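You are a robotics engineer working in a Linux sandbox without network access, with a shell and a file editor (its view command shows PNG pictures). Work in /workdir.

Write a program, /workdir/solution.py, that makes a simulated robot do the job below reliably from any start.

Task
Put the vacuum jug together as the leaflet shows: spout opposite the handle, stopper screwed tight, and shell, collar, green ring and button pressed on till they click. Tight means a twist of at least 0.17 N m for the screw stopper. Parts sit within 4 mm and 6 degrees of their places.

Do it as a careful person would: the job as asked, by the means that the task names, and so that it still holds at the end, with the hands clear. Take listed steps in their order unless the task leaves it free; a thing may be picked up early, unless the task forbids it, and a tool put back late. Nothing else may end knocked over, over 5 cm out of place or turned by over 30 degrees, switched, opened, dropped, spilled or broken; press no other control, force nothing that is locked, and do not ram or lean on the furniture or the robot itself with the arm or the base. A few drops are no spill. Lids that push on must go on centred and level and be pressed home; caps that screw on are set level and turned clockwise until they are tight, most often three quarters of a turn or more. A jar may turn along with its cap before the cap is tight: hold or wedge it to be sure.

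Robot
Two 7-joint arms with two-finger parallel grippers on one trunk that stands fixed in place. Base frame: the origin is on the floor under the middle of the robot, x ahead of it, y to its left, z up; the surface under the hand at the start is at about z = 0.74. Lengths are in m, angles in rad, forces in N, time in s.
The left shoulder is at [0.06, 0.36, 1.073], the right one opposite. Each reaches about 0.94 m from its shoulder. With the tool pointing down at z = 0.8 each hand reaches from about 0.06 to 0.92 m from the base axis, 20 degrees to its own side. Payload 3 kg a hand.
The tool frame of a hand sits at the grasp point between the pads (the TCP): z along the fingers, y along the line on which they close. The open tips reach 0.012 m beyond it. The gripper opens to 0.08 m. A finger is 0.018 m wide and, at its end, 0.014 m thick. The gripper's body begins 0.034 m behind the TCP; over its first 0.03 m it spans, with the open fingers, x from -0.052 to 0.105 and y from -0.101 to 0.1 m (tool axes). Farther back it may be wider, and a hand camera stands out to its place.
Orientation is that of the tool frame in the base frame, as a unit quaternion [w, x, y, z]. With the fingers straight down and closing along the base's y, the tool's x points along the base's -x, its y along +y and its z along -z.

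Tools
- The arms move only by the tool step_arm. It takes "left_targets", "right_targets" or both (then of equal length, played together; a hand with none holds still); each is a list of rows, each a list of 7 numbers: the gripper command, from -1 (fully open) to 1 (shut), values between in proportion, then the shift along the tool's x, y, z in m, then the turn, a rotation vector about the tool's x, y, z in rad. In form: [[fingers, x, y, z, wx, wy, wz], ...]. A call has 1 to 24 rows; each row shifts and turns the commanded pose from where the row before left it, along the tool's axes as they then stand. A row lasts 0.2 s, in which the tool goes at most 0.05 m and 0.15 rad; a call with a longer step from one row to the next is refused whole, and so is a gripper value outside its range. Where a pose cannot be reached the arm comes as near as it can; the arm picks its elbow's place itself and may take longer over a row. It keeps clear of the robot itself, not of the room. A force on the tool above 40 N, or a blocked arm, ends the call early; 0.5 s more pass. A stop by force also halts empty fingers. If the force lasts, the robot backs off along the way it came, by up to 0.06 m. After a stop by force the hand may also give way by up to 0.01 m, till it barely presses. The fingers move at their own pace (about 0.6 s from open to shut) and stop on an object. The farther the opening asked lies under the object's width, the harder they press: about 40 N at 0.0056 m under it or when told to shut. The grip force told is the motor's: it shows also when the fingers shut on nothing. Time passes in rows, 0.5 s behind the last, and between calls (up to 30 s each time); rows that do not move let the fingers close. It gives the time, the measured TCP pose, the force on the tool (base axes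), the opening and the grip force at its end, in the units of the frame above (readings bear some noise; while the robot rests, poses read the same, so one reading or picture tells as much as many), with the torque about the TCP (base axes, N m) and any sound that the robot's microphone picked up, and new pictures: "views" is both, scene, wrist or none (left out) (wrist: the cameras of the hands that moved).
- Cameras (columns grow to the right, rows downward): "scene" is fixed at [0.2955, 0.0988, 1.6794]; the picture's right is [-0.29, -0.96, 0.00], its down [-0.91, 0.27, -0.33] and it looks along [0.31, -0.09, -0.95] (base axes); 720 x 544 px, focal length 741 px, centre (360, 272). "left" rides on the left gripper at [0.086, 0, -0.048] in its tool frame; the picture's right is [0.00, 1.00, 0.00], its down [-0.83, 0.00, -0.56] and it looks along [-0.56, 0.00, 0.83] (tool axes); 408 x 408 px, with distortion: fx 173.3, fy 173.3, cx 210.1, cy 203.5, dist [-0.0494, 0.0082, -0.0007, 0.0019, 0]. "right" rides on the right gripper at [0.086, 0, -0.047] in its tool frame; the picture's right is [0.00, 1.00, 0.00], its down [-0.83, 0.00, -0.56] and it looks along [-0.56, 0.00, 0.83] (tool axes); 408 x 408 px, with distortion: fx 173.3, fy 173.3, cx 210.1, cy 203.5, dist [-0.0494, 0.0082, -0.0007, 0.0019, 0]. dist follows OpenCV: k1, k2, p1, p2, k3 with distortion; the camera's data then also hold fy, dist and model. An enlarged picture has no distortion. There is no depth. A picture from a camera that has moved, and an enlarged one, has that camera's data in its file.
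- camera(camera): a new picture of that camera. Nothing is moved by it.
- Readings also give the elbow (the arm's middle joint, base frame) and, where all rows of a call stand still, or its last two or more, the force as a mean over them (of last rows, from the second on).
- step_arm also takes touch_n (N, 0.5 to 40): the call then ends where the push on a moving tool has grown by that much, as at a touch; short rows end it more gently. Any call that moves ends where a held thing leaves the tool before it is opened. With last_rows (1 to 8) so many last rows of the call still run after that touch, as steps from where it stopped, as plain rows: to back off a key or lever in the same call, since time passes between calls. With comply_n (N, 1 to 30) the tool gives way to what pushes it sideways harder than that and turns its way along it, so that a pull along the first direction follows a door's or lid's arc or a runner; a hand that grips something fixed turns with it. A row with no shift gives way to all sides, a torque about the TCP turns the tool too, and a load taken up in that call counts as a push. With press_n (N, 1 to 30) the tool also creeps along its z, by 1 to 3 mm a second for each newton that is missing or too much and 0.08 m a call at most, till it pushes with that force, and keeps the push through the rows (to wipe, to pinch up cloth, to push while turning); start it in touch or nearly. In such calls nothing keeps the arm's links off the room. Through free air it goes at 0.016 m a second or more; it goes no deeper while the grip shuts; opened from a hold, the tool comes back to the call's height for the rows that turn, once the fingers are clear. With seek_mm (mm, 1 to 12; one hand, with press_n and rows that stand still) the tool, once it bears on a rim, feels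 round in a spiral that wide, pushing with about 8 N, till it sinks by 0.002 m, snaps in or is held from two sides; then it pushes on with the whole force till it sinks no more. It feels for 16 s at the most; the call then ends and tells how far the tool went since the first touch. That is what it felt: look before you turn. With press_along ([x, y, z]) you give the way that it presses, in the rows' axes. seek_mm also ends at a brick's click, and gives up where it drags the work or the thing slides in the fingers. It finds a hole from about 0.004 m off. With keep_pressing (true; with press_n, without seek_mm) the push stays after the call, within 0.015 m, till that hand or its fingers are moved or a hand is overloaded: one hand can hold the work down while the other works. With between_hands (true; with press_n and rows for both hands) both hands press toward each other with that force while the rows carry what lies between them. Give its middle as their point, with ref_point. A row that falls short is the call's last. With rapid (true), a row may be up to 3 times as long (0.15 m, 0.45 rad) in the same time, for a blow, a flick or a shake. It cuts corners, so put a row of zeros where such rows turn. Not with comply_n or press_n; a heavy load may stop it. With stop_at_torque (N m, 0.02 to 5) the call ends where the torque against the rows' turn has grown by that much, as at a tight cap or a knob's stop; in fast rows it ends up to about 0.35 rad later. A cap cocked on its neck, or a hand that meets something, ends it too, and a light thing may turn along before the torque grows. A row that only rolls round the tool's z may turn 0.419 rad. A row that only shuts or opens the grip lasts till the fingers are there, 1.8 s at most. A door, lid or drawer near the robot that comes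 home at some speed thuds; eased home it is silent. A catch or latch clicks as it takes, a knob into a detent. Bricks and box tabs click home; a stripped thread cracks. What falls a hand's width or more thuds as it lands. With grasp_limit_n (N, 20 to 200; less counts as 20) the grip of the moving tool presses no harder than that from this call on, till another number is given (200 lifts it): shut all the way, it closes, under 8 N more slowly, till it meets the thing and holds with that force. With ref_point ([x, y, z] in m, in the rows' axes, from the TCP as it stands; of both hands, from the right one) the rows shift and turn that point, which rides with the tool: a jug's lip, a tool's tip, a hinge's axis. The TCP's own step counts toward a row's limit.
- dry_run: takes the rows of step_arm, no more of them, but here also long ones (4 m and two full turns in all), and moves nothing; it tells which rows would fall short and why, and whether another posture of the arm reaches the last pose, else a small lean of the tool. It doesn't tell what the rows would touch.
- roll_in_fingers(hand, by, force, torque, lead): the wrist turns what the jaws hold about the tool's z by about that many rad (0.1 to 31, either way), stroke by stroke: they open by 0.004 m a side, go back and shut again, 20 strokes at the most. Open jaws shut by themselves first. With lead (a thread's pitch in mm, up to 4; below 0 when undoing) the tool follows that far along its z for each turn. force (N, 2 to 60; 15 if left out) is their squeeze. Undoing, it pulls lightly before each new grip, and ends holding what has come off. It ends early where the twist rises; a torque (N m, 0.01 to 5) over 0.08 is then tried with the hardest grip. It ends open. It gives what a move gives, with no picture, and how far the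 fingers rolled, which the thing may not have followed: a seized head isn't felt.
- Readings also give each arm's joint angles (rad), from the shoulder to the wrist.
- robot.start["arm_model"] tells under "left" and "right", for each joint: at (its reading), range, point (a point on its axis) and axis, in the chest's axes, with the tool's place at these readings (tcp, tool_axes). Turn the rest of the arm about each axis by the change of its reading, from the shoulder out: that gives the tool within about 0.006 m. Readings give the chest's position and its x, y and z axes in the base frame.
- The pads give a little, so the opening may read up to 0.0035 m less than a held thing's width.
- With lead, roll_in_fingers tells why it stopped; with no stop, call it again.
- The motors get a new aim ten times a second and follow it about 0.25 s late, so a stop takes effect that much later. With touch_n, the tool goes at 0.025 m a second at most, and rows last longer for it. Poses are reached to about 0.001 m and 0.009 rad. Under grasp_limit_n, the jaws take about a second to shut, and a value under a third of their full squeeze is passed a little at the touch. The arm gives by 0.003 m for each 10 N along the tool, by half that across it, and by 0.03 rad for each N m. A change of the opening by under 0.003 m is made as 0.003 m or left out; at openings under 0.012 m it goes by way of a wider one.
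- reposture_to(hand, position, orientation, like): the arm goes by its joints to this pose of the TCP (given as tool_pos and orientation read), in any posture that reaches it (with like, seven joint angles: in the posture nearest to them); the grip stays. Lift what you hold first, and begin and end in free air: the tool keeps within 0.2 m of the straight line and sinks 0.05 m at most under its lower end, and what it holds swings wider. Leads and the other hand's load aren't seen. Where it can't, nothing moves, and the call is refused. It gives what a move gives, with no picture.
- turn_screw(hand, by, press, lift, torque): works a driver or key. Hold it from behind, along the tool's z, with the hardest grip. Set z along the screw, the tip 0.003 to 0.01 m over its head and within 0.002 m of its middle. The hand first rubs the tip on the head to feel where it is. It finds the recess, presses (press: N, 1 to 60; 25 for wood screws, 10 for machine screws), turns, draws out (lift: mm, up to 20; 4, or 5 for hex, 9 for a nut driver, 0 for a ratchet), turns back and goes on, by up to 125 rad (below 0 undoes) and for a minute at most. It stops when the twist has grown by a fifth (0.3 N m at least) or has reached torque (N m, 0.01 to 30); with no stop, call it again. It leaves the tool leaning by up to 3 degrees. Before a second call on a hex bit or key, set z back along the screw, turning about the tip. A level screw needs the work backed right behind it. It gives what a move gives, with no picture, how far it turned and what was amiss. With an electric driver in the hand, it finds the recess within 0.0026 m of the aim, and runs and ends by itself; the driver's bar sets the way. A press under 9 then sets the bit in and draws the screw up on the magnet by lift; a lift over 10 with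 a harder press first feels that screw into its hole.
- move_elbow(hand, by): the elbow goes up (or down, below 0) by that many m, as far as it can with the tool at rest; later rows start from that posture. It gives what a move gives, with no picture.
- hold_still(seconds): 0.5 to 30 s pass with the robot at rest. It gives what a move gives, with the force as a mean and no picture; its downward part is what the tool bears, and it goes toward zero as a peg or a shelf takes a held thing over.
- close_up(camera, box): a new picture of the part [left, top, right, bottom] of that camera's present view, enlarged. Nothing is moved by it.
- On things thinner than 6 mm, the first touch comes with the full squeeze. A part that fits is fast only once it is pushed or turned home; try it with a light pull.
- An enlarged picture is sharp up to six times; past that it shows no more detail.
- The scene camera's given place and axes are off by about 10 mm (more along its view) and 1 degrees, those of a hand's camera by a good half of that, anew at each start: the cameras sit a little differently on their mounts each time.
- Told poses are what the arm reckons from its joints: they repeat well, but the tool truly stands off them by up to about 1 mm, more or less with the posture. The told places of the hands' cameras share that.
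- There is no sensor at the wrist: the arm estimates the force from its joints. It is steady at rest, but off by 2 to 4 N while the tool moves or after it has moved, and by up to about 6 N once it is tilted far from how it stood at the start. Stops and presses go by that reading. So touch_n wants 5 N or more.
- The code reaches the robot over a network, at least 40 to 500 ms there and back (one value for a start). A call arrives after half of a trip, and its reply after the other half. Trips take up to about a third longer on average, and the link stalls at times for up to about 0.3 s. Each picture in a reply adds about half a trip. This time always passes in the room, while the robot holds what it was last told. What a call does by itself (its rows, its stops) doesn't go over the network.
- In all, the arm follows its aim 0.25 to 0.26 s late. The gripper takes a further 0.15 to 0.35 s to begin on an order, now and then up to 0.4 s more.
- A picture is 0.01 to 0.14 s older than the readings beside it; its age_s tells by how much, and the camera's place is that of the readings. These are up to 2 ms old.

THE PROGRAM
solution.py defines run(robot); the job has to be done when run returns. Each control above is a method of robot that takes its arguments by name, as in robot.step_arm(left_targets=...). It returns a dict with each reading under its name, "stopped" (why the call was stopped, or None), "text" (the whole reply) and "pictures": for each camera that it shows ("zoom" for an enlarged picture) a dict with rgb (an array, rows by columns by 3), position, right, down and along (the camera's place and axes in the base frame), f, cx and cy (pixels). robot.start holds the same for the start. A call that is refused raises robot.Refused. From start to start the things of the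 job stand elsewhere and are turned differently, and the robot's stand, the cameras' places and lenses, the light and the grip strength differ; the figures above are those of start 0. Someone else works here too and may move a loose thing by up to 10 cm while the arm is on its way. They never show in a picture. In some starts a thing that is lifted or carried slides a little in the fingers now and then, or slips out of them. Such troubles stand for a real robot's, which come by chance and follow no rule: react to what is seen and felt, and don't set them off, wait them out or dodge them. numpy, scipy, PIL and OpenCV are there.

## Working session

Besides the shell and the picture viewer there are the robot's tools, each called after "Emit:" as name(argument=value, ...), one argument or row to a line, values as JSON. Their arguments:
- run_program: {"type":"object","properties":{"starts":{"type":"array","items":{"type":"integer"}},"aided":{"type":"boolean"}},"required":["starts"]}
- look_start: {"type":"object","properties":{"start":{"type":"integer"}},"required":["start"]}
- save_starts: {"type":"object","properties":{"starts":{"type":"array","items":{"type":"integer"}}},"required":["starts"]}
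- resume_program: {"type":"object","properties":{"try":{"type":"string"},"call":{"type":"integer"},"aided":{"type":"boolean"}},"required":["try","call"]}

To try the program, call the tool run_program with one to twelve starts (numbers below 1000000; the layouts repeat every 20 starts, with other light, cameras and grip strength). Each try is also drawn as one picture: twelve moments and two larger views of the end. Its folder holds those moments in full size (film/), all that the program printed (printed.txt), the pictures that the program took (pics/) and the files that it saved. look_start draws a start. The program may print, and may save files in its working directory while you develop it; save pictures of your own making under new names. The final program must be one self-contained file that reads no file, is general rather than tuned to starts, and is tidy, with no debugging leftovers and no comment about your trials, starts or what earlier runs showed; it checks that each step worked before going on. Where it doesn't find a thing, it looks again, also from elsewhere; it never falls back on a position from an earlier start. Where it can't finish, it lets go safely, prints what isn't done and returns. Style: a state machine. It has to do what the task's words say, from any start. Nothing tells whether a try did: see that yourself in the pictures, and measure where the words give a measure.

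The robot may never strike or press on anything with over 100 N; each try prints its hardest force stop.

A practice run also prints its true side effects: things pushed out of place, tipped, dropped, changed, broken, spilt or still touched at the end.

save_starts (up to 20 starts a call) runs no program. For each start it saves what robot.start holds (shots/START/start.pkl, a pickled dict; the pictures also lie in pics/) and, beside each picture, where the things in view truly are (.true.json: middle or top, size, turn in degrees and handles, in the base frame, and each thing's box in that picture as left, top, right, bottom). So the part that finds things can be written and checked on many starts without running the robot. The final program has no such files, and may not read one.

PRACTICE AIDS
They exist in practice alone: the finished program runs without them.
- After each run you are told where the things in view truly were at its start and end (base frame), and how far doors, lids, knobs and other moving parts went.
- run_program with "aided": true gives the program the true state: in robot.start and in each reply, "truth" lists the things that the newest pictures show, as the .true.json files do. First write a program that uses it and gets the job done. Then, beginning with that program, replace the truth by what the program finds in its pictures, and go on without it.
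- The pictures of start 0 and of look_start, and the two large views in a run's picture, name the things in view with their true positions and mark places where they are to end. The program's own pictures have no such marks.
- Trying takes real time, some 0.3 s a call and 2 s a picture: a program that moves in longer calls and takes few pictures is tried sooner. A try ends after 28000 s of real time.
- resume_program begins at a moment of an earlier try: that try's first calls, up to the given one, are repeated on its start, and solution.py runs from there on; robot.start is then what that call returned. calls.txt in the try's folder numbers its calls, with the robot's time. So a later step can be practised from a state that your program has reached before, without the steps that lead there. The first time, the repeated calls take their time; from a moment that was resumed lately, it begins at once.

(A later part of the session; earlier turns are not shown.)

Emit:
run_program(
  starts=[40,41,42,44],
)

```text
start 40: the program ran to its end; ended at 1356 s after 675 calls; force stops 0; side effects: none; picture: runs/027_start40/film.png
truly, at the start (base frame, m): jug foot middle [0.626, 0.016, 0.757], turned -93.0 degrees; liner cushion middle [0.533, -0.083, 0.748], turned -13.0 degrees; mirrored flask liner middle [0.714, 0.221, 0.822], turned -39.0 degrees; neck seal middle [0.466, 0.048, 0.747], turned 33.0 degrees; tea leaf basket middle [0.677, -0.076, 0.781], turned 84.0 degrees; steel jug shell middle [0.553, 0.23, 0.781], turned -96.0 degrees; spout collar middle [0.57, -0.178, 0.763], turned -103.0 degrees; screw stopper middle [0.376, 0.086, 0.762], turned 160.0 degrees; marker ring middle [0.474, -0.192, 0.745], turned 4.0 degrees; pouring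 button middle [0.619, -0.075, 0.751], turned 175.0 degrees; jug leaflet middle [0.847, -0.083, 0.873], turned -94.0 degrees; oval serving board middle [0.668, -0.51, 0.832], turned -90.0 degrees; oval serving board middle [0.726, -0.51, 0.832], turned -90.0 degrees; oval serving board middle [0.784, -0.51, 0.832], turned -90.0 degrees; board holder middle [0.754, -0.51, 0.777], turned -90.0 degrees; oval serving board middle [0.842, -0.51, 0.832], turned -90.0 degrees
truly, at the end (base frame, m): jug foot middle [0.578, 0.055, 0.792], turned -55.0 degrees; steel jug shell middle [0.497, 0.026, 0.781], turned -55.0 degrees; spout collar middle [0.437, -0.052, 0.797], turned -55.0 degrees; screw stopper middle [0.411, -0.06, 0.792], turned -55.0 degrees; marker ring middle [0.474, -0.192, 0.745], turned 4.0 degrees; pouring button middle [0.503, -0.327, 0.751], turned -84.0 degrees; oval serving board middle [0.668, -0.51, 0.832], turned -90.0 degrees
inspect: the stopper is not to be seen in the jug
choose: there is no room to get at the stopper
choose: there is no room to get at the stopper
choose: there is no room to get at the stopper
choose: there is no room to get at the stopper
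choose: there is no room to get at the stopper
choose: there is no room to get at the stopper
choose: there is no room to get at the stopper
choose: there is no room to get at the stopper
choose: there is no room to get at the stopper
choose: there is no room to get at the stopper
choose: there is no room to get at the stopper
choose: there is no room to get at the stopper
choose: there is no room to get at the stopper
choose: there is no room to get at the stopper
Not done: the stopper is not fitted.
Not done: the ring is not fitted.
Not done: the button is not fitted.
Not sure: the stopper was not felt to be tight.
calls 675 t 1356

start 41: the program ran to its end; ended at 1212 s after 618 calls; force stops 0; side effects: none; picture: runs/027_start41/film.png
truly, at the start (base frame, m): jug foot middle [0.324, -0.055, 0.757], turned 61.0 degrees; liner cushion middle [0.53, 0.083, 0.748], turned 151.0 degrees; mirrored flask liner middle [0.599, 0.24, 0.822], turned -15.0 degrees; neck seal middle [0.575, -0.079, 0.747], turned 168.0 degrees; tea leaf basket middle [0.416, -0.197, 0.781], turned 159.0 degrees; steel jug shell middle [0.371, 0.163, 0.781], turned 72.0 degrees; spout collar middle [0.472, -0.087, 0.763], turned -145.0 degrees; screw stopper middle [0.304, -0.266, 0.762], turned 76.0 degrees; marker ring middle [0.452, 0.013, 0.745], turned 79.0 degrees; pouring button middle [0.569, -0.283, 0.751], turned 155.0 degrees; oval serving board middle [0.568, -0.51, 0.832], turned -90.0 degrees; oval serving board middle [0.626, -0.51, 0.832], turned -90.0 degrees; oval serving board middle [0.684, -0.51, 0.832], turned -90.0 degrees; jug leaflet middle [0.794, -0.012, 0.873], turned -89.0 degrees; oval serving board middle [0.742, -0.51,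 0.832], turned -90.0 degrees; board holder middle [0.654, -0.51, 0.777], turned -90.0 degrees
truly, at the end (base frame, m): jug foot middle [0.334, -0.054, 0.757], turned 13.0 degrees; steel jug shell middle [0.354, -0.041, 0.841], turned -146.0 degrees; spout collar middle [0.325, -0.06, 0.935], turned -145.0 degrees; screw stopper middle [0.334, -0.055, 0.961], turned 2.0 degrees; marker ring middle [0.603, -0.028, 0.745], turned 39.0 degrees; pouring button middle [0.603, -0.246, 0.751], turned 175.0 degrees
pick: the collar has left the fingers
inspect: the stopper is not to be seen in the jug
choose: there is no room to get at the stopper
choose: there is no room to get at the stopper
choose: there is no room to get at the stopper
choose: there is no room to get at the stopper
choose: there is no room to get at the stopper
choose: there is no room to get at the stopper
pick: the right arm did not get where it was sent
recover: the right arm did not get where it was sent
recover: the right arm did not get where it was sent
recover: the right arm did not get where it was sent
recover: the right arm did not get where it was sent
recover: the right arm did not get where it was sent
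recover: the right arm did not get where it was sent
finish: the right arm did not get where it was sent
Not done: the stopper is not fitted.
Not done: the ring is not fitted.
Not done: the button is not fitted.
Not sure: the stopper was not felt to be tight.
calls 618 t 1211

start 42: the program ran to its end; ended at 1204 s after 544 calls; force stops 1, the hardest at 40 N; side effects: none; picture: runs/027_start42/film.png
truly, at the start (base frame, m): jug foot middle [0.514, 0.07, 0.757], turned -94.0 degrees; liner cushion middle [0.59, 0.192, 0.748], turned -89.0 degrees; mirrored flask liner middle [0.639, 0.284, 0.822], turned 173.0 degrees; neck seal middle [0.649, 0.009, 0.747], turned 31.0 degrees; tea leaf basket middle [0.63, -0.142, 0.781], turned -138.0 degrees; steel jug shell middle [0.335, 0.266, 0.781], turned -28.0 degrees; spout collar middle [0.516, -0.076, 0.763], turned 125.0 degrees; screw stopper middle [0.378, 0.038, 0.762], turned -166.0 degrees; marker ring middle [0.426, -0.2, 0.745], turned 109.0 degrees; pouring button middle [0.603, -0.064, 0.751], turned -112.0 degrees; oval serving board middle [0.618, -0.46, 0.832], turned -90.0 degrees; jug leaflet middle [0.826, -0.054, 0.873], turned -96.0 degrees; oval serving board middle [0.676, -0.46, 0.832], turned -90.0 degrees; oval serving board middle [0.734, -0.46, 0.832], turned -90.0 degrees; board holder middle [0.704, -0.46, 0.777], turned -90.0 degrees; oval serving board middle [0.792, -0.46, 0.832], turned -90.0 degrees
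truly, at the end (base frame, m): jug foot middle [0.456, -0.369, 0.792], turned -63.0 degrees; tea leaf basket middle [0.3, -0.445, 0.79], turned 145.0 degrees; steel jug shell middle [0.379, -0.401, 0.816], turned -62.0 degrees; spout collar middle [0.298, -0.448, 0.781], turned -61.0 degrees; screw stopper middle [0.378, 0.038, 0.762], turned -166.0 degrees; marker ring middle [0.426, -0.2, 0.745], turned 109.0 degrees; pouring button middle [0.382, -0.086, 0.751], turned -52.0 degrees; oval serving board middle [0.619, -0.46, 0.832], turned -90.0 degrees
inspect: the basket is not to be seen in the jug
choose: there is no room to get at the basket
pick: the right arm did not get where it was sent
pick: the basket is no longer where it was
pick: the basket is no longer where it was
recover: the left arm did not get where it was sent
pick: the basket is no longer where it was
pick: the basket is no longer where it was
recover: the left arm did not get where it was sent
pick: the basket is no longer where it was
pick: the basket is no longer where it was
recover: the left arm did not get where it was sent
pick: the basket is no longer where it was
pick: the right arm did not get where it was sent
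pick: the right arm did not get where it was sent
Not done: the basket is not fitted.
Not done: the stopper is not fitted.
Not done: the ring is not fitted.
Not done: the button is not fitted.
calls 544 t 1204

start 44: the program ran to its end; ended at 1329 s after 603 calls; force stops 0; side effects: none; picture: runs/027_start44/film.png
truly, at the start (base frame, m): jug foot middle [0.581, -0.014, 0.757], turned 45.0 degrees; liner cushion middle [0.51, -0.142, 0.748], turned 13.0 degrees; mirrored flask liner middle [0.658, 0.277, 0.822], turned -121.0 degrees; neck seal middle [0.443, 0.005, 0.747], turned 134.0 degrees; tea leaf basket middle [0.382, -0.075, 0.781], turned -144.0 degrees; steel jug shell middle [0.434, 0.242, 0.781], turned 161.0 degrees; spout collar middle [0.451, 0.11, 0.763], turned 100.0 degrees; screw stopper middle [0.386, -0.154, 0.762], turned -144.0 degrees; marker ring middle [0.501, -0.233, 0.745], turned 21.0 degrees; pouring button middle [0.301, -0.121, 0.751], turned -99.0 degrees; oval serving board middle [0.618, -0.46, 0.832], turned -90.0 degrees; oval serving board middle [0.676, -0.46, 0.832], turned -90.0 degrees; oval serving board middle [0.734, -0.46, 0.832], turned -90.0 degrees; oval serving board middle [0.792, -0.46, 0.832], turned -90.0 degrees; board holder middle [0.704, -0.46, 0.777], turned -90.0 degrees; jug leaflet middle [0.866, 0.031, 0.873], turned -81.0 degrees
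truly, at the end (base frame, m): jug foot middle [0.478, -0.284, 0.792], turned 74.0 degrees; tea leaf basket middle [0.314, -0.237, 0.791], turned -107.0 degrees; steel jug shell middle [0.405, -0.237, 0.792], turned -106.0 degrees; spout collar middle [0.305, -0.244, 0.793], turned -106.0 degrees; screw stopper middle [0.386, -0.152, 0.762], turned -144.0 degrees; marker ring middle [0.501, -0.23, 0.745], turned 20.0 degrees; pouring button middle [0.301, -0.121, 0.751], turned -99.0 degrees; oval serving board middle [0.619, -0.46, 0.832], turned -90.0 degrees
inspect: the basket is not to be seen in the jug
choose: there is no room to get at the basket
choose: there is no room to get at the basket
choose: there is no room to get at the basket
pick: the basket is no longer where it was
pick: the basket is no longer where it was
choose: there is no room to get at the basket
pick: the basket is no longer where it was
choose: there is no room to get at the basket
choose: there is no room to get at the basket
pick: the basket is no longer where it was
choose: there is no room to get at the basket
choose: there is no room to get at the basket
pick: the basket is no longer where it was
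choose: there is no room to get at the basket
Not done: the basket is not fitted.
Not done: the stopper is not fitted.
Not done: the ring is not fitted.
Not done: the button is not fitted.
calls 603 t 1329
```

```bash
cd /workdir && f(){ awk "/$2/{p=1} p" runs/$1/log.txt | head -$3 | cut -c1-170; echo ======; }; f 027_start40 "pick .* seal" 135; f 027_start42 "pick .* basket .* fits" 30; f 027_start44 "pick .* basket .* fits" 30
```

```text
pick c206 t397 seal left fits gap 14 lean 0.00
   measure seal [ 1.4  0.9 -0.2] z-0.2 tilt 0.000 q 0.97 0.97 0.89 0.97 0.87 v73
   descend 35.3 short 0.2 F-0.2
   hold [-0.   0.5 -0.7] [10.5  6.9 -0. ] w11.8 q 0.85 v74
carry c215 t412
aim c215 t412 seal left fits gap 30 lean 0.01
   measure liner [-0.6 -1.8  0.1] z21.1 tilt 0.000 q 0.85 0.85 0.69 0.85 0.81 v76
insert c219 t419
   hold [-0. -0.  0.] [ 0.9 -0.1 -0. ] w11.8 q 0.76 v77
   hold [-0. -0.  0.] [0.2 0.4 0. ] w11.8 q 0.73 v78
   hold [-0. -0.  0.] [-0.6  0.5  0. ] w11.8 q 0.72 v79
   hold [-0.  0. -0.] [-0.3 -0.8  0. ] w11.8 q 0.75 v80
   hold [-0. -0.  0.] [-0.3 -0.1  0. ] w11.8 q 0.78 v81
   hold [-0. -0.  0.] [-0.3  0.8 -0. ] w11.8 q 0.71 v82
   lined [ 0.1 -0.1  0.2] [-8.   2.3]
   descend 11.2 short 1.7 F7.2
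release c233 t435
inspect c235 t439
   measure seal [-0.3 -1.1 -2.7] z179.3 tilt 0.003 q 0.89 0.89 0.67 0.89 0.61 v84
choose c239 t443
pick c239 t443 collar right fits gap 30 lean 0.00
   measure collar [-0.3 -0.2 -0.8] z-0.8 tilt 0.000 q 0.74 0.74 0.74 0.74 0.73 v86
   yaw collar -104.0 d-2.0 q 0.52 v87
   descend 34.6 short 0.4 F2.6
   hold [-0.  -0.1  0. ] [-1.   0.4 -5.6] w59.6 q 0.68 0.56 v88
carry c250 t464
aim c250 t464 collar right fits gap 30 lean 0.00
   measure seal [-2.4 -1.9  0.3] z179.3 tilt 0.000 q 0.92 0.91 0.81 0.91 0.83 v90
insert c254 t471
   hold [-0. -0. -0.] [-0.4  2.1  0.9] w59.6 q 0.64 0.57 v91
   hold [-0.  0. -0.] [-0.2 -0.4 -0.4] w59.6 q 0.70 0.52 v92
   lined [ 0.1 -0.  -0.9] [-1.9  6.1]
   descend 27.1 short 1.9 F8.0
press c260 t482
      # 267 ['heard: snap'] z206.4 F21.5 w59.6
   push 8 dz -1.2 True F15.2
release c268 t489
inspect c270 t493
   measure collar [ 0.8  1.3 -3.7] z169.3 tilt 0.002 q 0.70 0.70 0.66 0.69 0.68 v94
   yaw collar -83.9 d0.0 q 0.00 0.11 v95
   yaw shell -84.7 d-0.8 q 0.97 v96
choose c276 t498
pick c276 t498 basket right fits gap 30 lean 0.00
   measure basket [ 0.2 -0.3  0.2] z0.2 tilt 0.000 q 0.85 0.85 0.55 0.84 0.64 v98
   descend 35.5 short -0.2 F2.1
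   hold [-0.   0.1 -1.1] [ -3.1 -23.9   0. ] w6.9 q 0.62 v99
carry c285 t513
aim c285 t513 basket right fits gap 30 lean 0.02
   measure collar [-0.1 -0.2 -1. ] z169.0 tilt 0.000 q 0.69 0.70 0.54 0.70 0.76 v101
insert c289 t520
   hold [-0.  -0.   0.4] [ 0.5  3.6 -0. ] w6.9 q 0.77 v102
   hold [-0.  0.  0.] [0.8 0.3 0. ] w6.9 q 0.80 v103
   lined [ 0.2 -0.1 -0.5] [-3.8  1.7]
      # 296 touch z226.9 F2.7 w6.9
   descend 79.5 short 2.3 F7.2
release c297 t539
inspect c299 t547
   measure basket [-3.9 -0.7 -3.4] z142.6 tilt 0.002 q 0.63 0.63 0.65 0.63 0.80 v105
choose c303 t551
pick c303 t551 stopper left fits gap 30 lean 0.00
   measure stopper [ 0.9  1.1 -0. ] z-0.0 tilt 0.000 q 0.90 0.90 0.59 0.90 0.71 v107
   descend 34.5 short 0.2 F2.8
   hold [0.  0.6 0.1] [-1.  -2.4  0. ] w50.8 q 0.75 v108
carry c313 t572
aim c313 t572 stopper left fits gap 30 lean 0.00
   measure collar [-2.4  1.  -0.8] z169.2 tilt 0.000 q 0.79 0.79 0.68 0.78 0.66 v110
insert c317 t579
   hold [-0. -0.  0.] [ 0.4  1.6 -0. ] w50.8 q 0.73 v111
   hold [ 0. -0. -0.] [0.1 0.  0. ] w50.8 q 0.73 v112
   hold [-0. -0. -0.] [ 0.1 -0.2 -0. ] w50.8 q 0.73 v113
   hold [-0. -0.  0.] [ 0.   0.3 -0. ] w50.8 q 0.73 v114
   lined [ 0.1 -0.  -0. ] [4.3 0.3]
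      # 326 touch z238.8 F0.0 w50.8
      # 327 touch z238.8 F0.2 w50.8
   descend 33.0 short 8.5 F0.2
screw c327 t595
   twist -0.17 z979.0 F-0.1 roll -0.05
   twist -0.02 z972.2 F15.2 roll -2.70
      # 359 ['stopped in row 4 (left hand): the torque grew by the amount asked'] z234.2 F0.2 w50.6
   twist -0.01 z974.0 F14.0 roll 1.56
   twist 0.03 z972.4 F13.8 roll -1.47
      # 372 ['stopped in row 8 (left hand): the torque grew by the amount asked'] z231.7 F-0.4 w50.6
      # 373 ['stopped in row 3 (left hand): the torque grew by the amount asked'] z231.8 F1.2 w50.6
      # 374 ['stopped in row 3 (left hand): the torque grew by the amount asked'] z231.8 F0.0 w50.6
   twist -0.03 z971.7 F14.0 roll -2.34
      # 379 ['stopped in row 2 (left hand): the torque grew by the amount asked'] z231.8 F0.0 w50.6
      # 380 ['stopped in row 3 (left hand): the torque grew by the amount asked'] z231.6 F-0.3 w50.6
      # 381 ['stopped in row 3 (left hand): the torque grew by the amount asked'] z231.5 F-0.7 w50.6
      # 382 ['stopped in row 2 (left hand): the torque grew by the amount asked'] z231.3 F1.4 w50.6
      # 383 ['stopped in row 3 (left hand): the torque grew by the amount asked'] z231.4 F-0.3 w50.6
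      # 384 ['stopped in row 3 (left hand): the torque grew by the amount asked'] z231.5 F-1.3 w50.6
      # 385 ['stopped in row 3 (left hand): the torque grew by the amount asked'] z231.3 F-0.5 w50.6
      # 386 ['stopped in row 2 (left hand): the torque grew by the amount asked'] z231.4 F-1.0 w50.6
      # 391 ['heard: thud'] z235.2 F-0.1 w63.6
   twist -0.08 z876.8 F0.2 roll 1.08
release c404 t746
inspect c406 t749
   measure stopper None q 0.21 0.21 v115
!! inspect: the stopper is not to be seen in the jug
recover c408 t751
survey c410 t754
locate c427 t785
    foot[624  16] cush[624  16] line[624  16] shel[624  16] seal[624  16] coll[624  16] bask[624  16] ring[ 474 -193] butt[ 502 -328] stop[ 654 -457]
choose c427 t785
!! choose: there is no room to get at the stopper
recover c427 t785
survey c429 t799
locate c446 t828
    foot[624  16] cush[624  16] line[624  16] shel[624  16] seal[624  16] coll[624  16] bask[624  16] ring[ 473 -193] butt[ 501 -327] stop[ 653 -464]
choose c446 t828
!! choose: there is no room to get at the stopper
recover c446 t828
survey c448 t842
locate c465 t870
    foot[624  16] cush[624  16] line[624  16] shel[624  16] seal[624  16] coll[624  16] bask[624  16] ring[ 474 -193] butt[ 501 -328] stop[ 666 -358]
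choose c465 t870
!! choose: there is no room to get at the stopper
recover c465 t870
survey c467 t885
locate c484 t913
    foot[624  16] cush[624  16] line[624  16] shel[624  16] seal[624  16] coll[624  16] bask[624  16] ring[ 474 -193] butt[ 502 -328] stop[ 654 -455]
choose c484 t913
!! choose: there is no room to get at the stopper
recover c484 t913
survey c486 t928
locate c503 t957
    foot[624  16] cush[624  16] line[624  16] shel[624  16] seal[624  16] coll[624  16] bask[624  16] ring[ 472 -192] butt[ 501 -327] stop[ 654 -465]
choose c503 t957
!! choose: there is no room to get at the stopper
recover c503 t957
survey c505 t972
locate c522 t1001
    foot[624  16] cush[624  16] line[624  16] shel[624  16] seal[624  16] coll[624  16] bask[624  16] ring[ 473 -193] butt[ 501 -327] stop[ 657 -462]
choose c522 t1001
!! choose: there is no room to get at the stopper
======
pick c270 t503 basket right fits gap 30 lean 0.00
   measure basket [0.3 1.8 0.6] z0.6 tilt 0.000 q 0.96 0.96 0.82 0.96 0.76 v95
   descend 34.9 short -0.4 F-0.1
   hold [-0.   0.5 -0.2] [ 2.6 -9.6 -0. ] w7.1 q 0.63 v96
carry c280 t525
aim c280 t525 basket right fits gap 30 lean 0.01
   measure collar [-0.6  0.4 -0.5] z169.5 tilt 0.000 q 0.63 0.63 0.66 0.62 0.74 v98
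insert c284 t532
   hold [-0.   0.  -0.2] [ 0.5 -6.   0. ] w7.1 q 0.83 v99
   hold [-0.  0. -0.] [-0.2 -0.   0. ] w7.1 q 0.84 v100
   lined [-0.3  0.  -0.3] [-0.3 -4. ]
      # 291 touch z226.8 F0.7 w7.1
      # 292 touch z226.8 F1.0 w7.1
   descend 79.7 short 3.0 F1.0
release c292 t553
inspect c294 t561
   measure basket None q 0.25 0.24 v101
!! inspect: the basket is not to be seen in the jug
recover c296 t562
survey c298 t571
      # 301 ['heard: thud'] z363.8 F-0.8 w79.6
locate c315 t611
    foot[515  71] cush[515  71] line[515  71] shel[515  71] seal[515  71] coll[515  71] ring[ 425 -199] butt[382 -86] stop[379  35] bask[ 601 -362]
choose c315 t611
!! choose: there is no room to get at the basket
recover c315 t611
survey c317 t628
locate c334 t659
    foot[515  71] cush[515  71] line[515  71] shel[515  71] seal[515  71] coll[515  71] ring[ 424 -200] butt[381 -86] stop[378  37] bask[303 387]
choose c334 t659
======
pick c273 t507 basket right fits gap 30 lean 0.00
   measure basket [1.3 1.  0.3] z0.3 tilt 0.000 q 0.97 0.97 0.89 0.97 0.87 v100
   descend 34.4 short 0.4 F0.0
   hold [-0.  -0.  -0.4] [ -0.4 -13.1  -0. ] w7.0 q 0.72 v101
carry c283 t529
aim c283 t529 basket right fits gap 30 lean 0.01
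   measure collar [ 1.2  0.2 -0.3] z169.7 tilt 0.000 q 0.78 0.78 0.69 0.78 0.82 v103
insert c287 t536
   hold [-0. -0. -0.] [ 0.4 -1.5 -0. ] w7.0 q 0.86 v104
   hold [-0. -0.  0.] [-0.   0.1 -0. ] w7.0 q 0.89 v105
   hold [-0.  0. -0.] [0.1 0.1 0. ] w7.0 q 0.89 v106
   hold [-0. -0.  0.] [ 0.  0. -0.] w7.0 q 0.88 v107
   hold [-0. -0. -0.] [-0.1 -0.2  0. ] w7.0 q 0.89 v108
   hold [-0.  0.  0.] [0.1 0.1 0. ] w7.0 q 0.89 v109
   hold [-0. -0.  0.] [-0. -0.  0.] w7.0 q 0.88 v110
   lined [ 0.  -0.4 -0.1] [2.6 2.2]
      # 304 touch z227.4 F0.7 w7.0
      # 305 touch z227.4 F0.8 w7.0
   descend 79.9 short 2.7 F0.8
release c305 t568
inspect c307 t576
   measure basket None q 0.22 0.22 v111
!! inspect: the basket is not to be seen in the jug
recover c309 t577
survey c311 t586
      # 314 ['heard: thud, thud, thud'] z364.0 F0.8 w79.4
locate c328 t625
    foot[583 -13] cush[583 -13] line[583 -13] shel[583 -13] seal[583 -13] coll[583 -13] ring[ 502 -231] butt[ 301 -123] stop[ 386 -152] bask[ 602 -534]
choose c328 t625
!! choose: there is no room to get at the basket
======
```

```bash
cd /workdir && cat dev/r4.py | head -60; for r in runs/02[2-5]*; do echo $r; tail -45 $r/printed.txt | cut -c1-200 | head -60; done | tail -120
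```

```text
def yaws(J,L):
    J.r.camera(camera=L.side);return ' '.join('%s %.0f'%(NAMES[k][:3],t['yaw'])+(' z%.3f'%t['foot_top_z'][0] if 'stop' in k else '') for k,t in J.r.truth.items() if NAMES.get(k) in('stopper','collar'))
def run(robot):
    J=resume(robot,'/workdir/runs/018_start5/state_screwed.pkl',5)
    try:
        L=J.arms[1]
        def show(tag): print(tag,'y%.0f z%.1f m%.2f F%.1f'%(np.degrees(bearing(L.pose.R[:,1])),L.pose.p[2]*1e3,L.moment[2],L.force[2]),yaws(J,L))
        def back(n):
            L.grip(0.064);L.play([[L.fingers,0,0,L.pose.p[2]-0.975,0,0,0]]+[[L.fingers,0,0,0,0,0,-0.375]]*n);L.grip(0,grasp_limit_n=200)
        back(12);L.play(L.still(2)+[[1,0,0,0,0,0,0.3]]*15,press_n=14);show('a')
        L.play([[1,0,0,-0.003,0,0,0]]);show('b')
        back(12);tot=9.3;show('c')
        L.play(L.still(4),press_n=14,keep_pressing=True)
        for i in range(30):
            L.play([[1,0,0,0,0,0,0.15]],press_n=14 if i<26 else 24);tot+=.15;show('%.2f'%tot)
    finally: J.dump()
right_grip_width: 0.0507
right_grip_force: 31.6
right_joint angles: [-0.175, 0.656, 1.131, 1.864, -0.675, 1.07, 0.003]
right_elbow: [0.2902, -0.325, 1.3019]
right joints allow a turn about the tool's z of: [2.269, -3.84]
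chest position: [-0.0001, -0.0002, 1.0731]
chest axes: [[1.0, 0.0, 0.0002], [0.0, 1.0, 0.0001], [-0.0002, -0.0001, 1.0]]
14 y158 z968.8 m0.08 F14.2 col 49 sto 79 z0.938
14 y156 z968.8 m0.10 F12.9 col 49 sto 77 z0.938
14 y153 z968.8 m0.10 F13.2 col 49 sto 75 z0.938
14 y151 z968.8 m-0.01 F16.5 col 49 sto 73 z0.938
14 y148 z968.8 m-0.04 F13.7 col 49 sto 70 z0.938
14 y146 z968.7 m-0.03 F13.5 col 49 sto 68 z0.938
14 y144 z968.7 m-0.01 F13.3 col 49 sto 65 z0.938
14 y142 z968.7 m0.00 F15.9 col 49 sto 63 z0.938
14 y139 z968.7 m0.08 F13.1 col 49 sto 61 z0.938
14 y137 z968.7 m0.06 F12.9 col 49 sto 59 z0.938
24 y135 z968.6 m0.11 F21.5 col 49 sto 56 z0.938
24 y133 z968.5 m0.07 F23.8 col 49 sto 54 z0.938
24 y130 z968.5 m0.07 F23.8 col 49 sto 52 z0.938
24 y128 z968.5 m0.08 F24.5 col 49 sto 50 z0.938
24 y126 z968.5 m0.06 F22.5 col 49 sto 47 z0.938
24 y123 z968.5 m0.03 F22.3 col 49 sto 45 z0.938
24 y121 z968.4 m0.00 F21.7 col 49 sto 43 z0.938
24 y119 z968.4 m-0.03 F26.4 col 49 sto 40 z0.938
back y121 z968.4 m-0.03 F24.3 col 49 sto 42 z0.938
back y123 z968.4 m-0.11 F24.2 col 49 sto 45 z0.938
back y125 z968.5 m-0.15 F24.0 col 49 sto 47 z0.938
back y128 z968.5 m-0.10 F24.1 col 49 sto 50 z0.938
back y130 z968.5 m-0.10 F23.9 col 49 sto 52 z0.938
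back y132 z968.5 m-0.04 F23.6 col 49 sto 54 z0.938
back y135 z968.5 m-0.06 F23.2 col 49 sto 56 z0.938
back y137 z968.5 m-0.03 F23.9 col 49 sto 59 z0.938
back y139 z968.6 m-0.02 F23.5 col 49 sto 61 z0.938
back y142 z968.8 m0.00 F23.2 col 49 sto 63 z0.938
back y144 z968.8 m-0.01 F23.6 col 49 sto 66 z0.938
back y146 z968.8 m0.05 F22.4 col 49 sto 68 z0.938
back y148 z968.8 m0.06 F27.1 col 49 sto 70 z0.938
back y151 z968.8 m0.08 F23.5 col 49 sto 72 z0.938
runs/023_start5
a y67 z969.7 m0.09 F13.0 col 49 sto -165 z0.939
b y67 z969.8 m0.10 F4.6 col 49 sto -165 z0.939
c y-35 z968.0 m0.06 F1.5 col 74 sto -141 z0.938
9.45 y-44 z951.7 m0.12 F0.8 col 74 sto -141 z0.938
9.60 y-52 z947.2 m0.23 F2.9 col 74 sto -142 z0.938
9.75 y-61 z946.8 m0.12 F9.5 col 69 sto -148 z0.939
9.90 y-69 z946.6 m0.10 F12.1 col 63 sto -155 z0.940
10.05 y-78 z946.5 m0.03 F13.2 col 57 sto -162 z0.939
10.20 y-86 z946.3 m0.04 F14.8 col 54 sto -170 z0.939
10.35 y-95 z946.3 m-0.06 F14.1 col 51 sto -178 z0.939
10.50 y-104 z946.4 m-0.02 F12.5 col 48 sto 173 z0.939
10.65 y-112 z945.8 m-0.01 F11.4 col 45 sto 165 z0.939
10.80 y-121 z945.8 m0.09 F13.5 col 43 sto 156 z0.938
10.95 y-129 z945.9 m0.05 F15.1 col 40 sto 148 z0.938
11.10 y-138 z945.8 m0.06 F13.3 col 38 sto 139 z0.938
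11.25 y-147 z945.4 m0.09 F15.4 col 34 sto 131 z0.938
11.40 y-155 z945.8 m0.20 F11.8 col 32 sto 122 z0.937
11.55 y-164 z945.9 m0.17 F13.6 col 29 sto 114 z0.937
11.70 y-172 z945.7 m-0.03 F14.6 col 24 sto 106 z0.936
11.85 y179 z946.4 m0.04 F13.8 col 17 sto 99 z0.936
12.00 y171 z945.9 m0.08 F16.0 col 10 sto 92 z0.936
12.15 y162 z945.9 m0.07 F13.6 col 4 sto 86 z0.935
12.30 y154 z945.7 m0.16 F13.9 col -1 sto 80 z0.934
12.45 y145 z945.6 m0.08 F15.4 col -7 sto 74 z0.934
12.60 y136 z945.8 m0.02 F12.6 col -14 sto 68 z0.933
12.75 y127 z945.6 m0.10 F13.2 col -21 sto 61 z0.933
12.90 y119 z945.4 m0.01 F13.0 col -28 sto 55 z0.932
13.05 y111 z945.1 m0.06 F13.2 col -34 sto 49 z0.931
13.20 y102 z944.6 m0.13 F13.4 col -41 sto 43 z0.930
     # 401 step_arm ['heard: pop'] ["right joints allow a turn about the tool's z of", 'heard']
13.35 y93 z943.8 m0.14 F19.9 col -49 sto 37 z0.928
13.50 y85 z942.6 m0.12 F21.1 col -56 sto 32 z0.927
13.65 y76 z941.4 m0.11 F19.3 col -63 sto 26 z0.925
13.80 y67 z937.7 m0.12 F16.1 col -70 sto 21 z0.921
runs/024_start5
a y50 z968.9 m0.10 F11.3 col 49 sto -165 z0.939
b y50 z968.9 m0.14 F7.0 col 49 sto -165 z0.939
c y-52 z972.1 m0.12 F1.2 col 49 sto -165 z0.940
9.45 y-60 z971.9 m0.05 F12.9 col 49 sto -173 z0.939
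9.60 y-69 z971.7 m0.16 F15.2 col 49 sto 178 z0.939
9.75 y-78 z971.7 m0.11 F11.2 col 49 sto 170 z0.939
9.90 y-86 z971.6 m0.04 F13.8 col 49 sto 161 z0.939
10.05 y-95 z971.5 m-0.04 F14.1 col 49 sto 152 z0.939
10.20 y-104 z971.5 m0.10 F13.4 col 49 sto 144 z0.939
10.35 y-112 z971.4 m0.12 F14.4 col 49 sto 135 z0.939
10.50 y-121 z971.3 m0.10 F14.9 col 49 sto 127 z0.939
10.65 y-129 z971.2 m0.14 F13.5 col 49 sto 118 z0.939
10.80 y-138 z970.9 m0.11 F13.9 col 49 sto 110 z0.939
10.95 y-146 z970.8 m0.09 F11.8 col 49 sto 101 z0.939
11.10 y-155 z970.7 m0.07 F13.0 col 49 sto 92 z0.938
11.25 y-164 z970.6 m0.07 F12.6 col 49 sto 84 z0.939
11.40 y-172 z970.6 m0.03 F15.5 col 49 sto 75 z0.938
11.55 y179 z970.4 m0.05 F14.0 col 49 sto 67 z0.938
11.70 y171 z970.3 m0.03 F12.9 col 49 sto 58 z0.938
11.85 y162 z970.3 m0.04 F14.6 col 49 sto 49 z0.938
12.00 y154 z970.2 m-0.04 F13.0 col 49 sto 41 z0.938
12.15 y145 z970.1 m0.09 F16.6 col 49 sto 32 z0.938
12.30 y137 z970.2 m0.28 F13.0 col 49 sto 24 z0.938
12.45 y128 z970.2 m0.30 F12.6 col 49 sto 16 z0.938
12.60 y119 z970.1 m0.37 F13.7 col 48 sto 7 z0.938
12.75 y111 z970.1 m0.63 F13.2 col 40 sto -1 z0.938
12.90 y103 z969.9 m0.65 F14.0 col 32 sto -9 z0.938
13.05 y94 z970.0 m0.48 F12.3 col 24 sto -18 z0.938
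13.20 y86 z969.9 m0.43 F12.1 col 16 sto -26 z0.938
13.35 y77 z968.8 m0.54 F18.3 col 11 sto -30 z0.938
13.50 y69 z968.3 m0.84 F21.3 col 4 sto -37 z0.938
13.65 y60 z968.3 m0.84 F25.0 col -4 sto -46 z0.938
13.80 y52 z968.3 m0.76 F21.7 col -13 sto -55 z0.938
runs/025_start1
plain pos [0.53 0.47 0.66 0.5 ] rot [3.36 5.48 2.14 4.14] best [0.27 0.12 0.07 0.26 0.13]
up3 pos [0.52 0.52 0.71 0.63] rot [3.93 3.06 6.1  3.3 ] best [0.12 0.22 0.31 0.23 0.57]
side pos [0.57 0.52 0.3  0.4 ] rot [5.64 4.87 5.28 4.52] best [0.36 0.25 0.05 0.05 0.12]
side+rot pos [0.55 0.72 0.69 0.53] rot [5.87 4.97 4.3  6.46] best [0.46 0.49 0.28 0.18 0.18]
half pos [0.46 0.57 0.53 0.5 ] rot [4.34 4.81 3.24 3.71] best [0.23 0.25 0.11 0.41 0.12]
runs/025_start5
plain pos [0.65 0.83 0.66 0.65] rot [7.27 3.58 3.63 3.91] best [0.27 0.6  0.39 0.62 0.31]
up3 pos [0.56 0.48 0.56 0.49] rot [4.9  7.19 5.85 4.34] best [0.09 0.05 0.37 0.14 0.46]
side pos [0.53 0.57 0.44 0.44] rot [4.17 3.48 4.35 4.2 ] best [0.23 0.34 0.39 0.27 0.39]
side+rot pos [0.43 0.36 0.38 0.65] rot [5.35 4.45 4.71 5.39] best [0.16 0.14 0.21 0.05 0.25]
half pos [0.84 0.66 0.46 0.59] rot [3.12 4.07 2.04 2.6 ] best [0.11 0.12 0.44 0.33 0.84]
```

```bash
cd /workdir && f(){ awk "/$2/{p=1} p" runs/$1/log.txt | head -$3 | cut -c1-170; echo ======; }; f 027_start41 "pick .* collar" 14;  f 027_start41 "screw" 30; grep -n "did not get" -B6 runs/027_start41/log.txt | head -24 | cut -c1-300
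```

```text
pick c56 t111 collar right [ 0.4  -0.39] gap 17 lean 0.00
   measure collar [ 1.1  1.3 -0.9] z-0.9 tilt 0.000 q 0.72 0.73 0.71 0.67 0.81 v27
   yaw collar -145.0 d-1.0 q 0.81 v28
   descend 35.2 short -0.1 F3.0
      # 67 ['stopped in row 4 (right hand): the held thing left the tool'] z66.2 F-1.0 w35.0
!! pick: the collar has left the fingers
recover c67 t167
survey c70 t172
locate c87 t201
    foot[324 -56] seal[574 -80] ring[450  12] butt[ 568 -283] cush[528  82] shel[377 182] line[598 238] coll[491 -75] stop[ 303 -266] bask[ 416 -198]
choose c87 t201
pick c87 t201 seal right [ 0.6  -0.15] gap 17 lean 0.25
   measure seal [ 1.2  1.6 -0.2] z-0.2 tilt 0.000 q 0.97 0.97 0.92 0.97 0.91 v38
   descend 35.4 short -0.3 F2.2
======
screw c398 t745
   twist -0.07 z978.2 F-1.2 roll -0.25
   twist 0.11 z976.6 F12.6 roll -3.34
      # 435 ['stopped in row 4 (left hand): the torque grew by the amount asked'] z233.0 F0.6 w50.8
      # 436 ['stopped in row 3 (left hand): the torque grew by the amount asked'] z233.2 F-1.2 w50.8
      # 437 ['stopped in row 2 (left hand): the torque grew by the amount asked'] z233.1 F0.0 w50.8
      # 438 ['stopped in row 3 (left hand): the torque grew by the amount asked'] z233.0 F-0.1 w50.8
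      # 439 ['stopped in row 3 (left hand): the torque grew by the amount asked'] z232.9 F-0.2 w50.8
      # 440 ['stopped in row 3 (left hand): the torque grew by the amount asked'] z233.1 F-0.6 w50.8
      # 441 ['stopped in row 3 (left hand): the torque grew by the amount asked'] z233.2 F1.1 w50.8
      # 442 ['stopped in row 3 (left hand): the torque grew by the amount asked'] z233.1 F1.2 w50.8
      # 443 ['stopped in row 3 (left hand): the torque grew by the amount asked'] z233.1 F2.4 w50.8
      # 444 ['stopped in row 2 (left hand): the torque grew by the amount asked'] z233.0 F2.1 w50.8
      # 451 ['heard: pop', 'stopped in row 5 (left hand): the torque grew by the amount asked'] z237.5 F2.3 w39.7
      # 452 ['stopped in row 5 (left hand): the held thing left the tool'] z236.9 F7.7 w0.0
release c459 t876
inspect c461 t879
   measure stopper None q 0.88 0.88 0.40 0.54 0.29 v142
!! inspect: the stopper is not to be seen in the jug
recover c465 t884
survey c467 t887
locate c484 t917
    foot[325 -55] cush[325 -55] line[325 -55] shel[325 -55] seal[325 -55] coll[325 -55] bask[325 -55] ring[602 -29] butt[ 601 -246] stop[ 556 -464]
choose c484 t917
!! choose: there is no room to get at the stopper
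recover c484 t917
survey c486 t932
locate c503 t960
    foot[325 -55] cush[325 -55] line[325 -55] shel[325 -55] seal[325 -55] coll[325 -55] bask[325 -55] ring[602 -29] butt[ 601 -246] stop[ 561 -401]
choose c503 t960
======
273-recover c579 t1133
274-survey c581 t1148
275-locate c598 t1176
276-    foot[325 -55] cush[325 -55] line[325 -55] shel[325 -55] seal[325 -55] coll[325 -55] bask[325 -55] ring[602 -28] butt[ 600 -246] stop[196 228]
277-choose c598 t1176
278-pick c598 t1176 stopper right fits gap 30 lean 0.00
279:!! pick: the right arm did not get where it was sent
280-recover c599 t1189
281:!! recover: the right arm did not get where it was sent
282-recover c602 t1194
283:!! recover: the right arm did not get where it was sent
284-recover c605 t1197
285:!! recover: the right arm did not get where it was sent
286-recover c608 t1200
287:!! recover: the right arm did not get where it was sent
288-recover c611 t1204
289:!! recover: the right arm did not get where it was sent
290-recover c614 t1207
291:!! recover: the right arm did not get where it was sent
292-recover c617 t1210
293-finish c617 t1210
294:!! finish: the right arm did not get where it was sent
```

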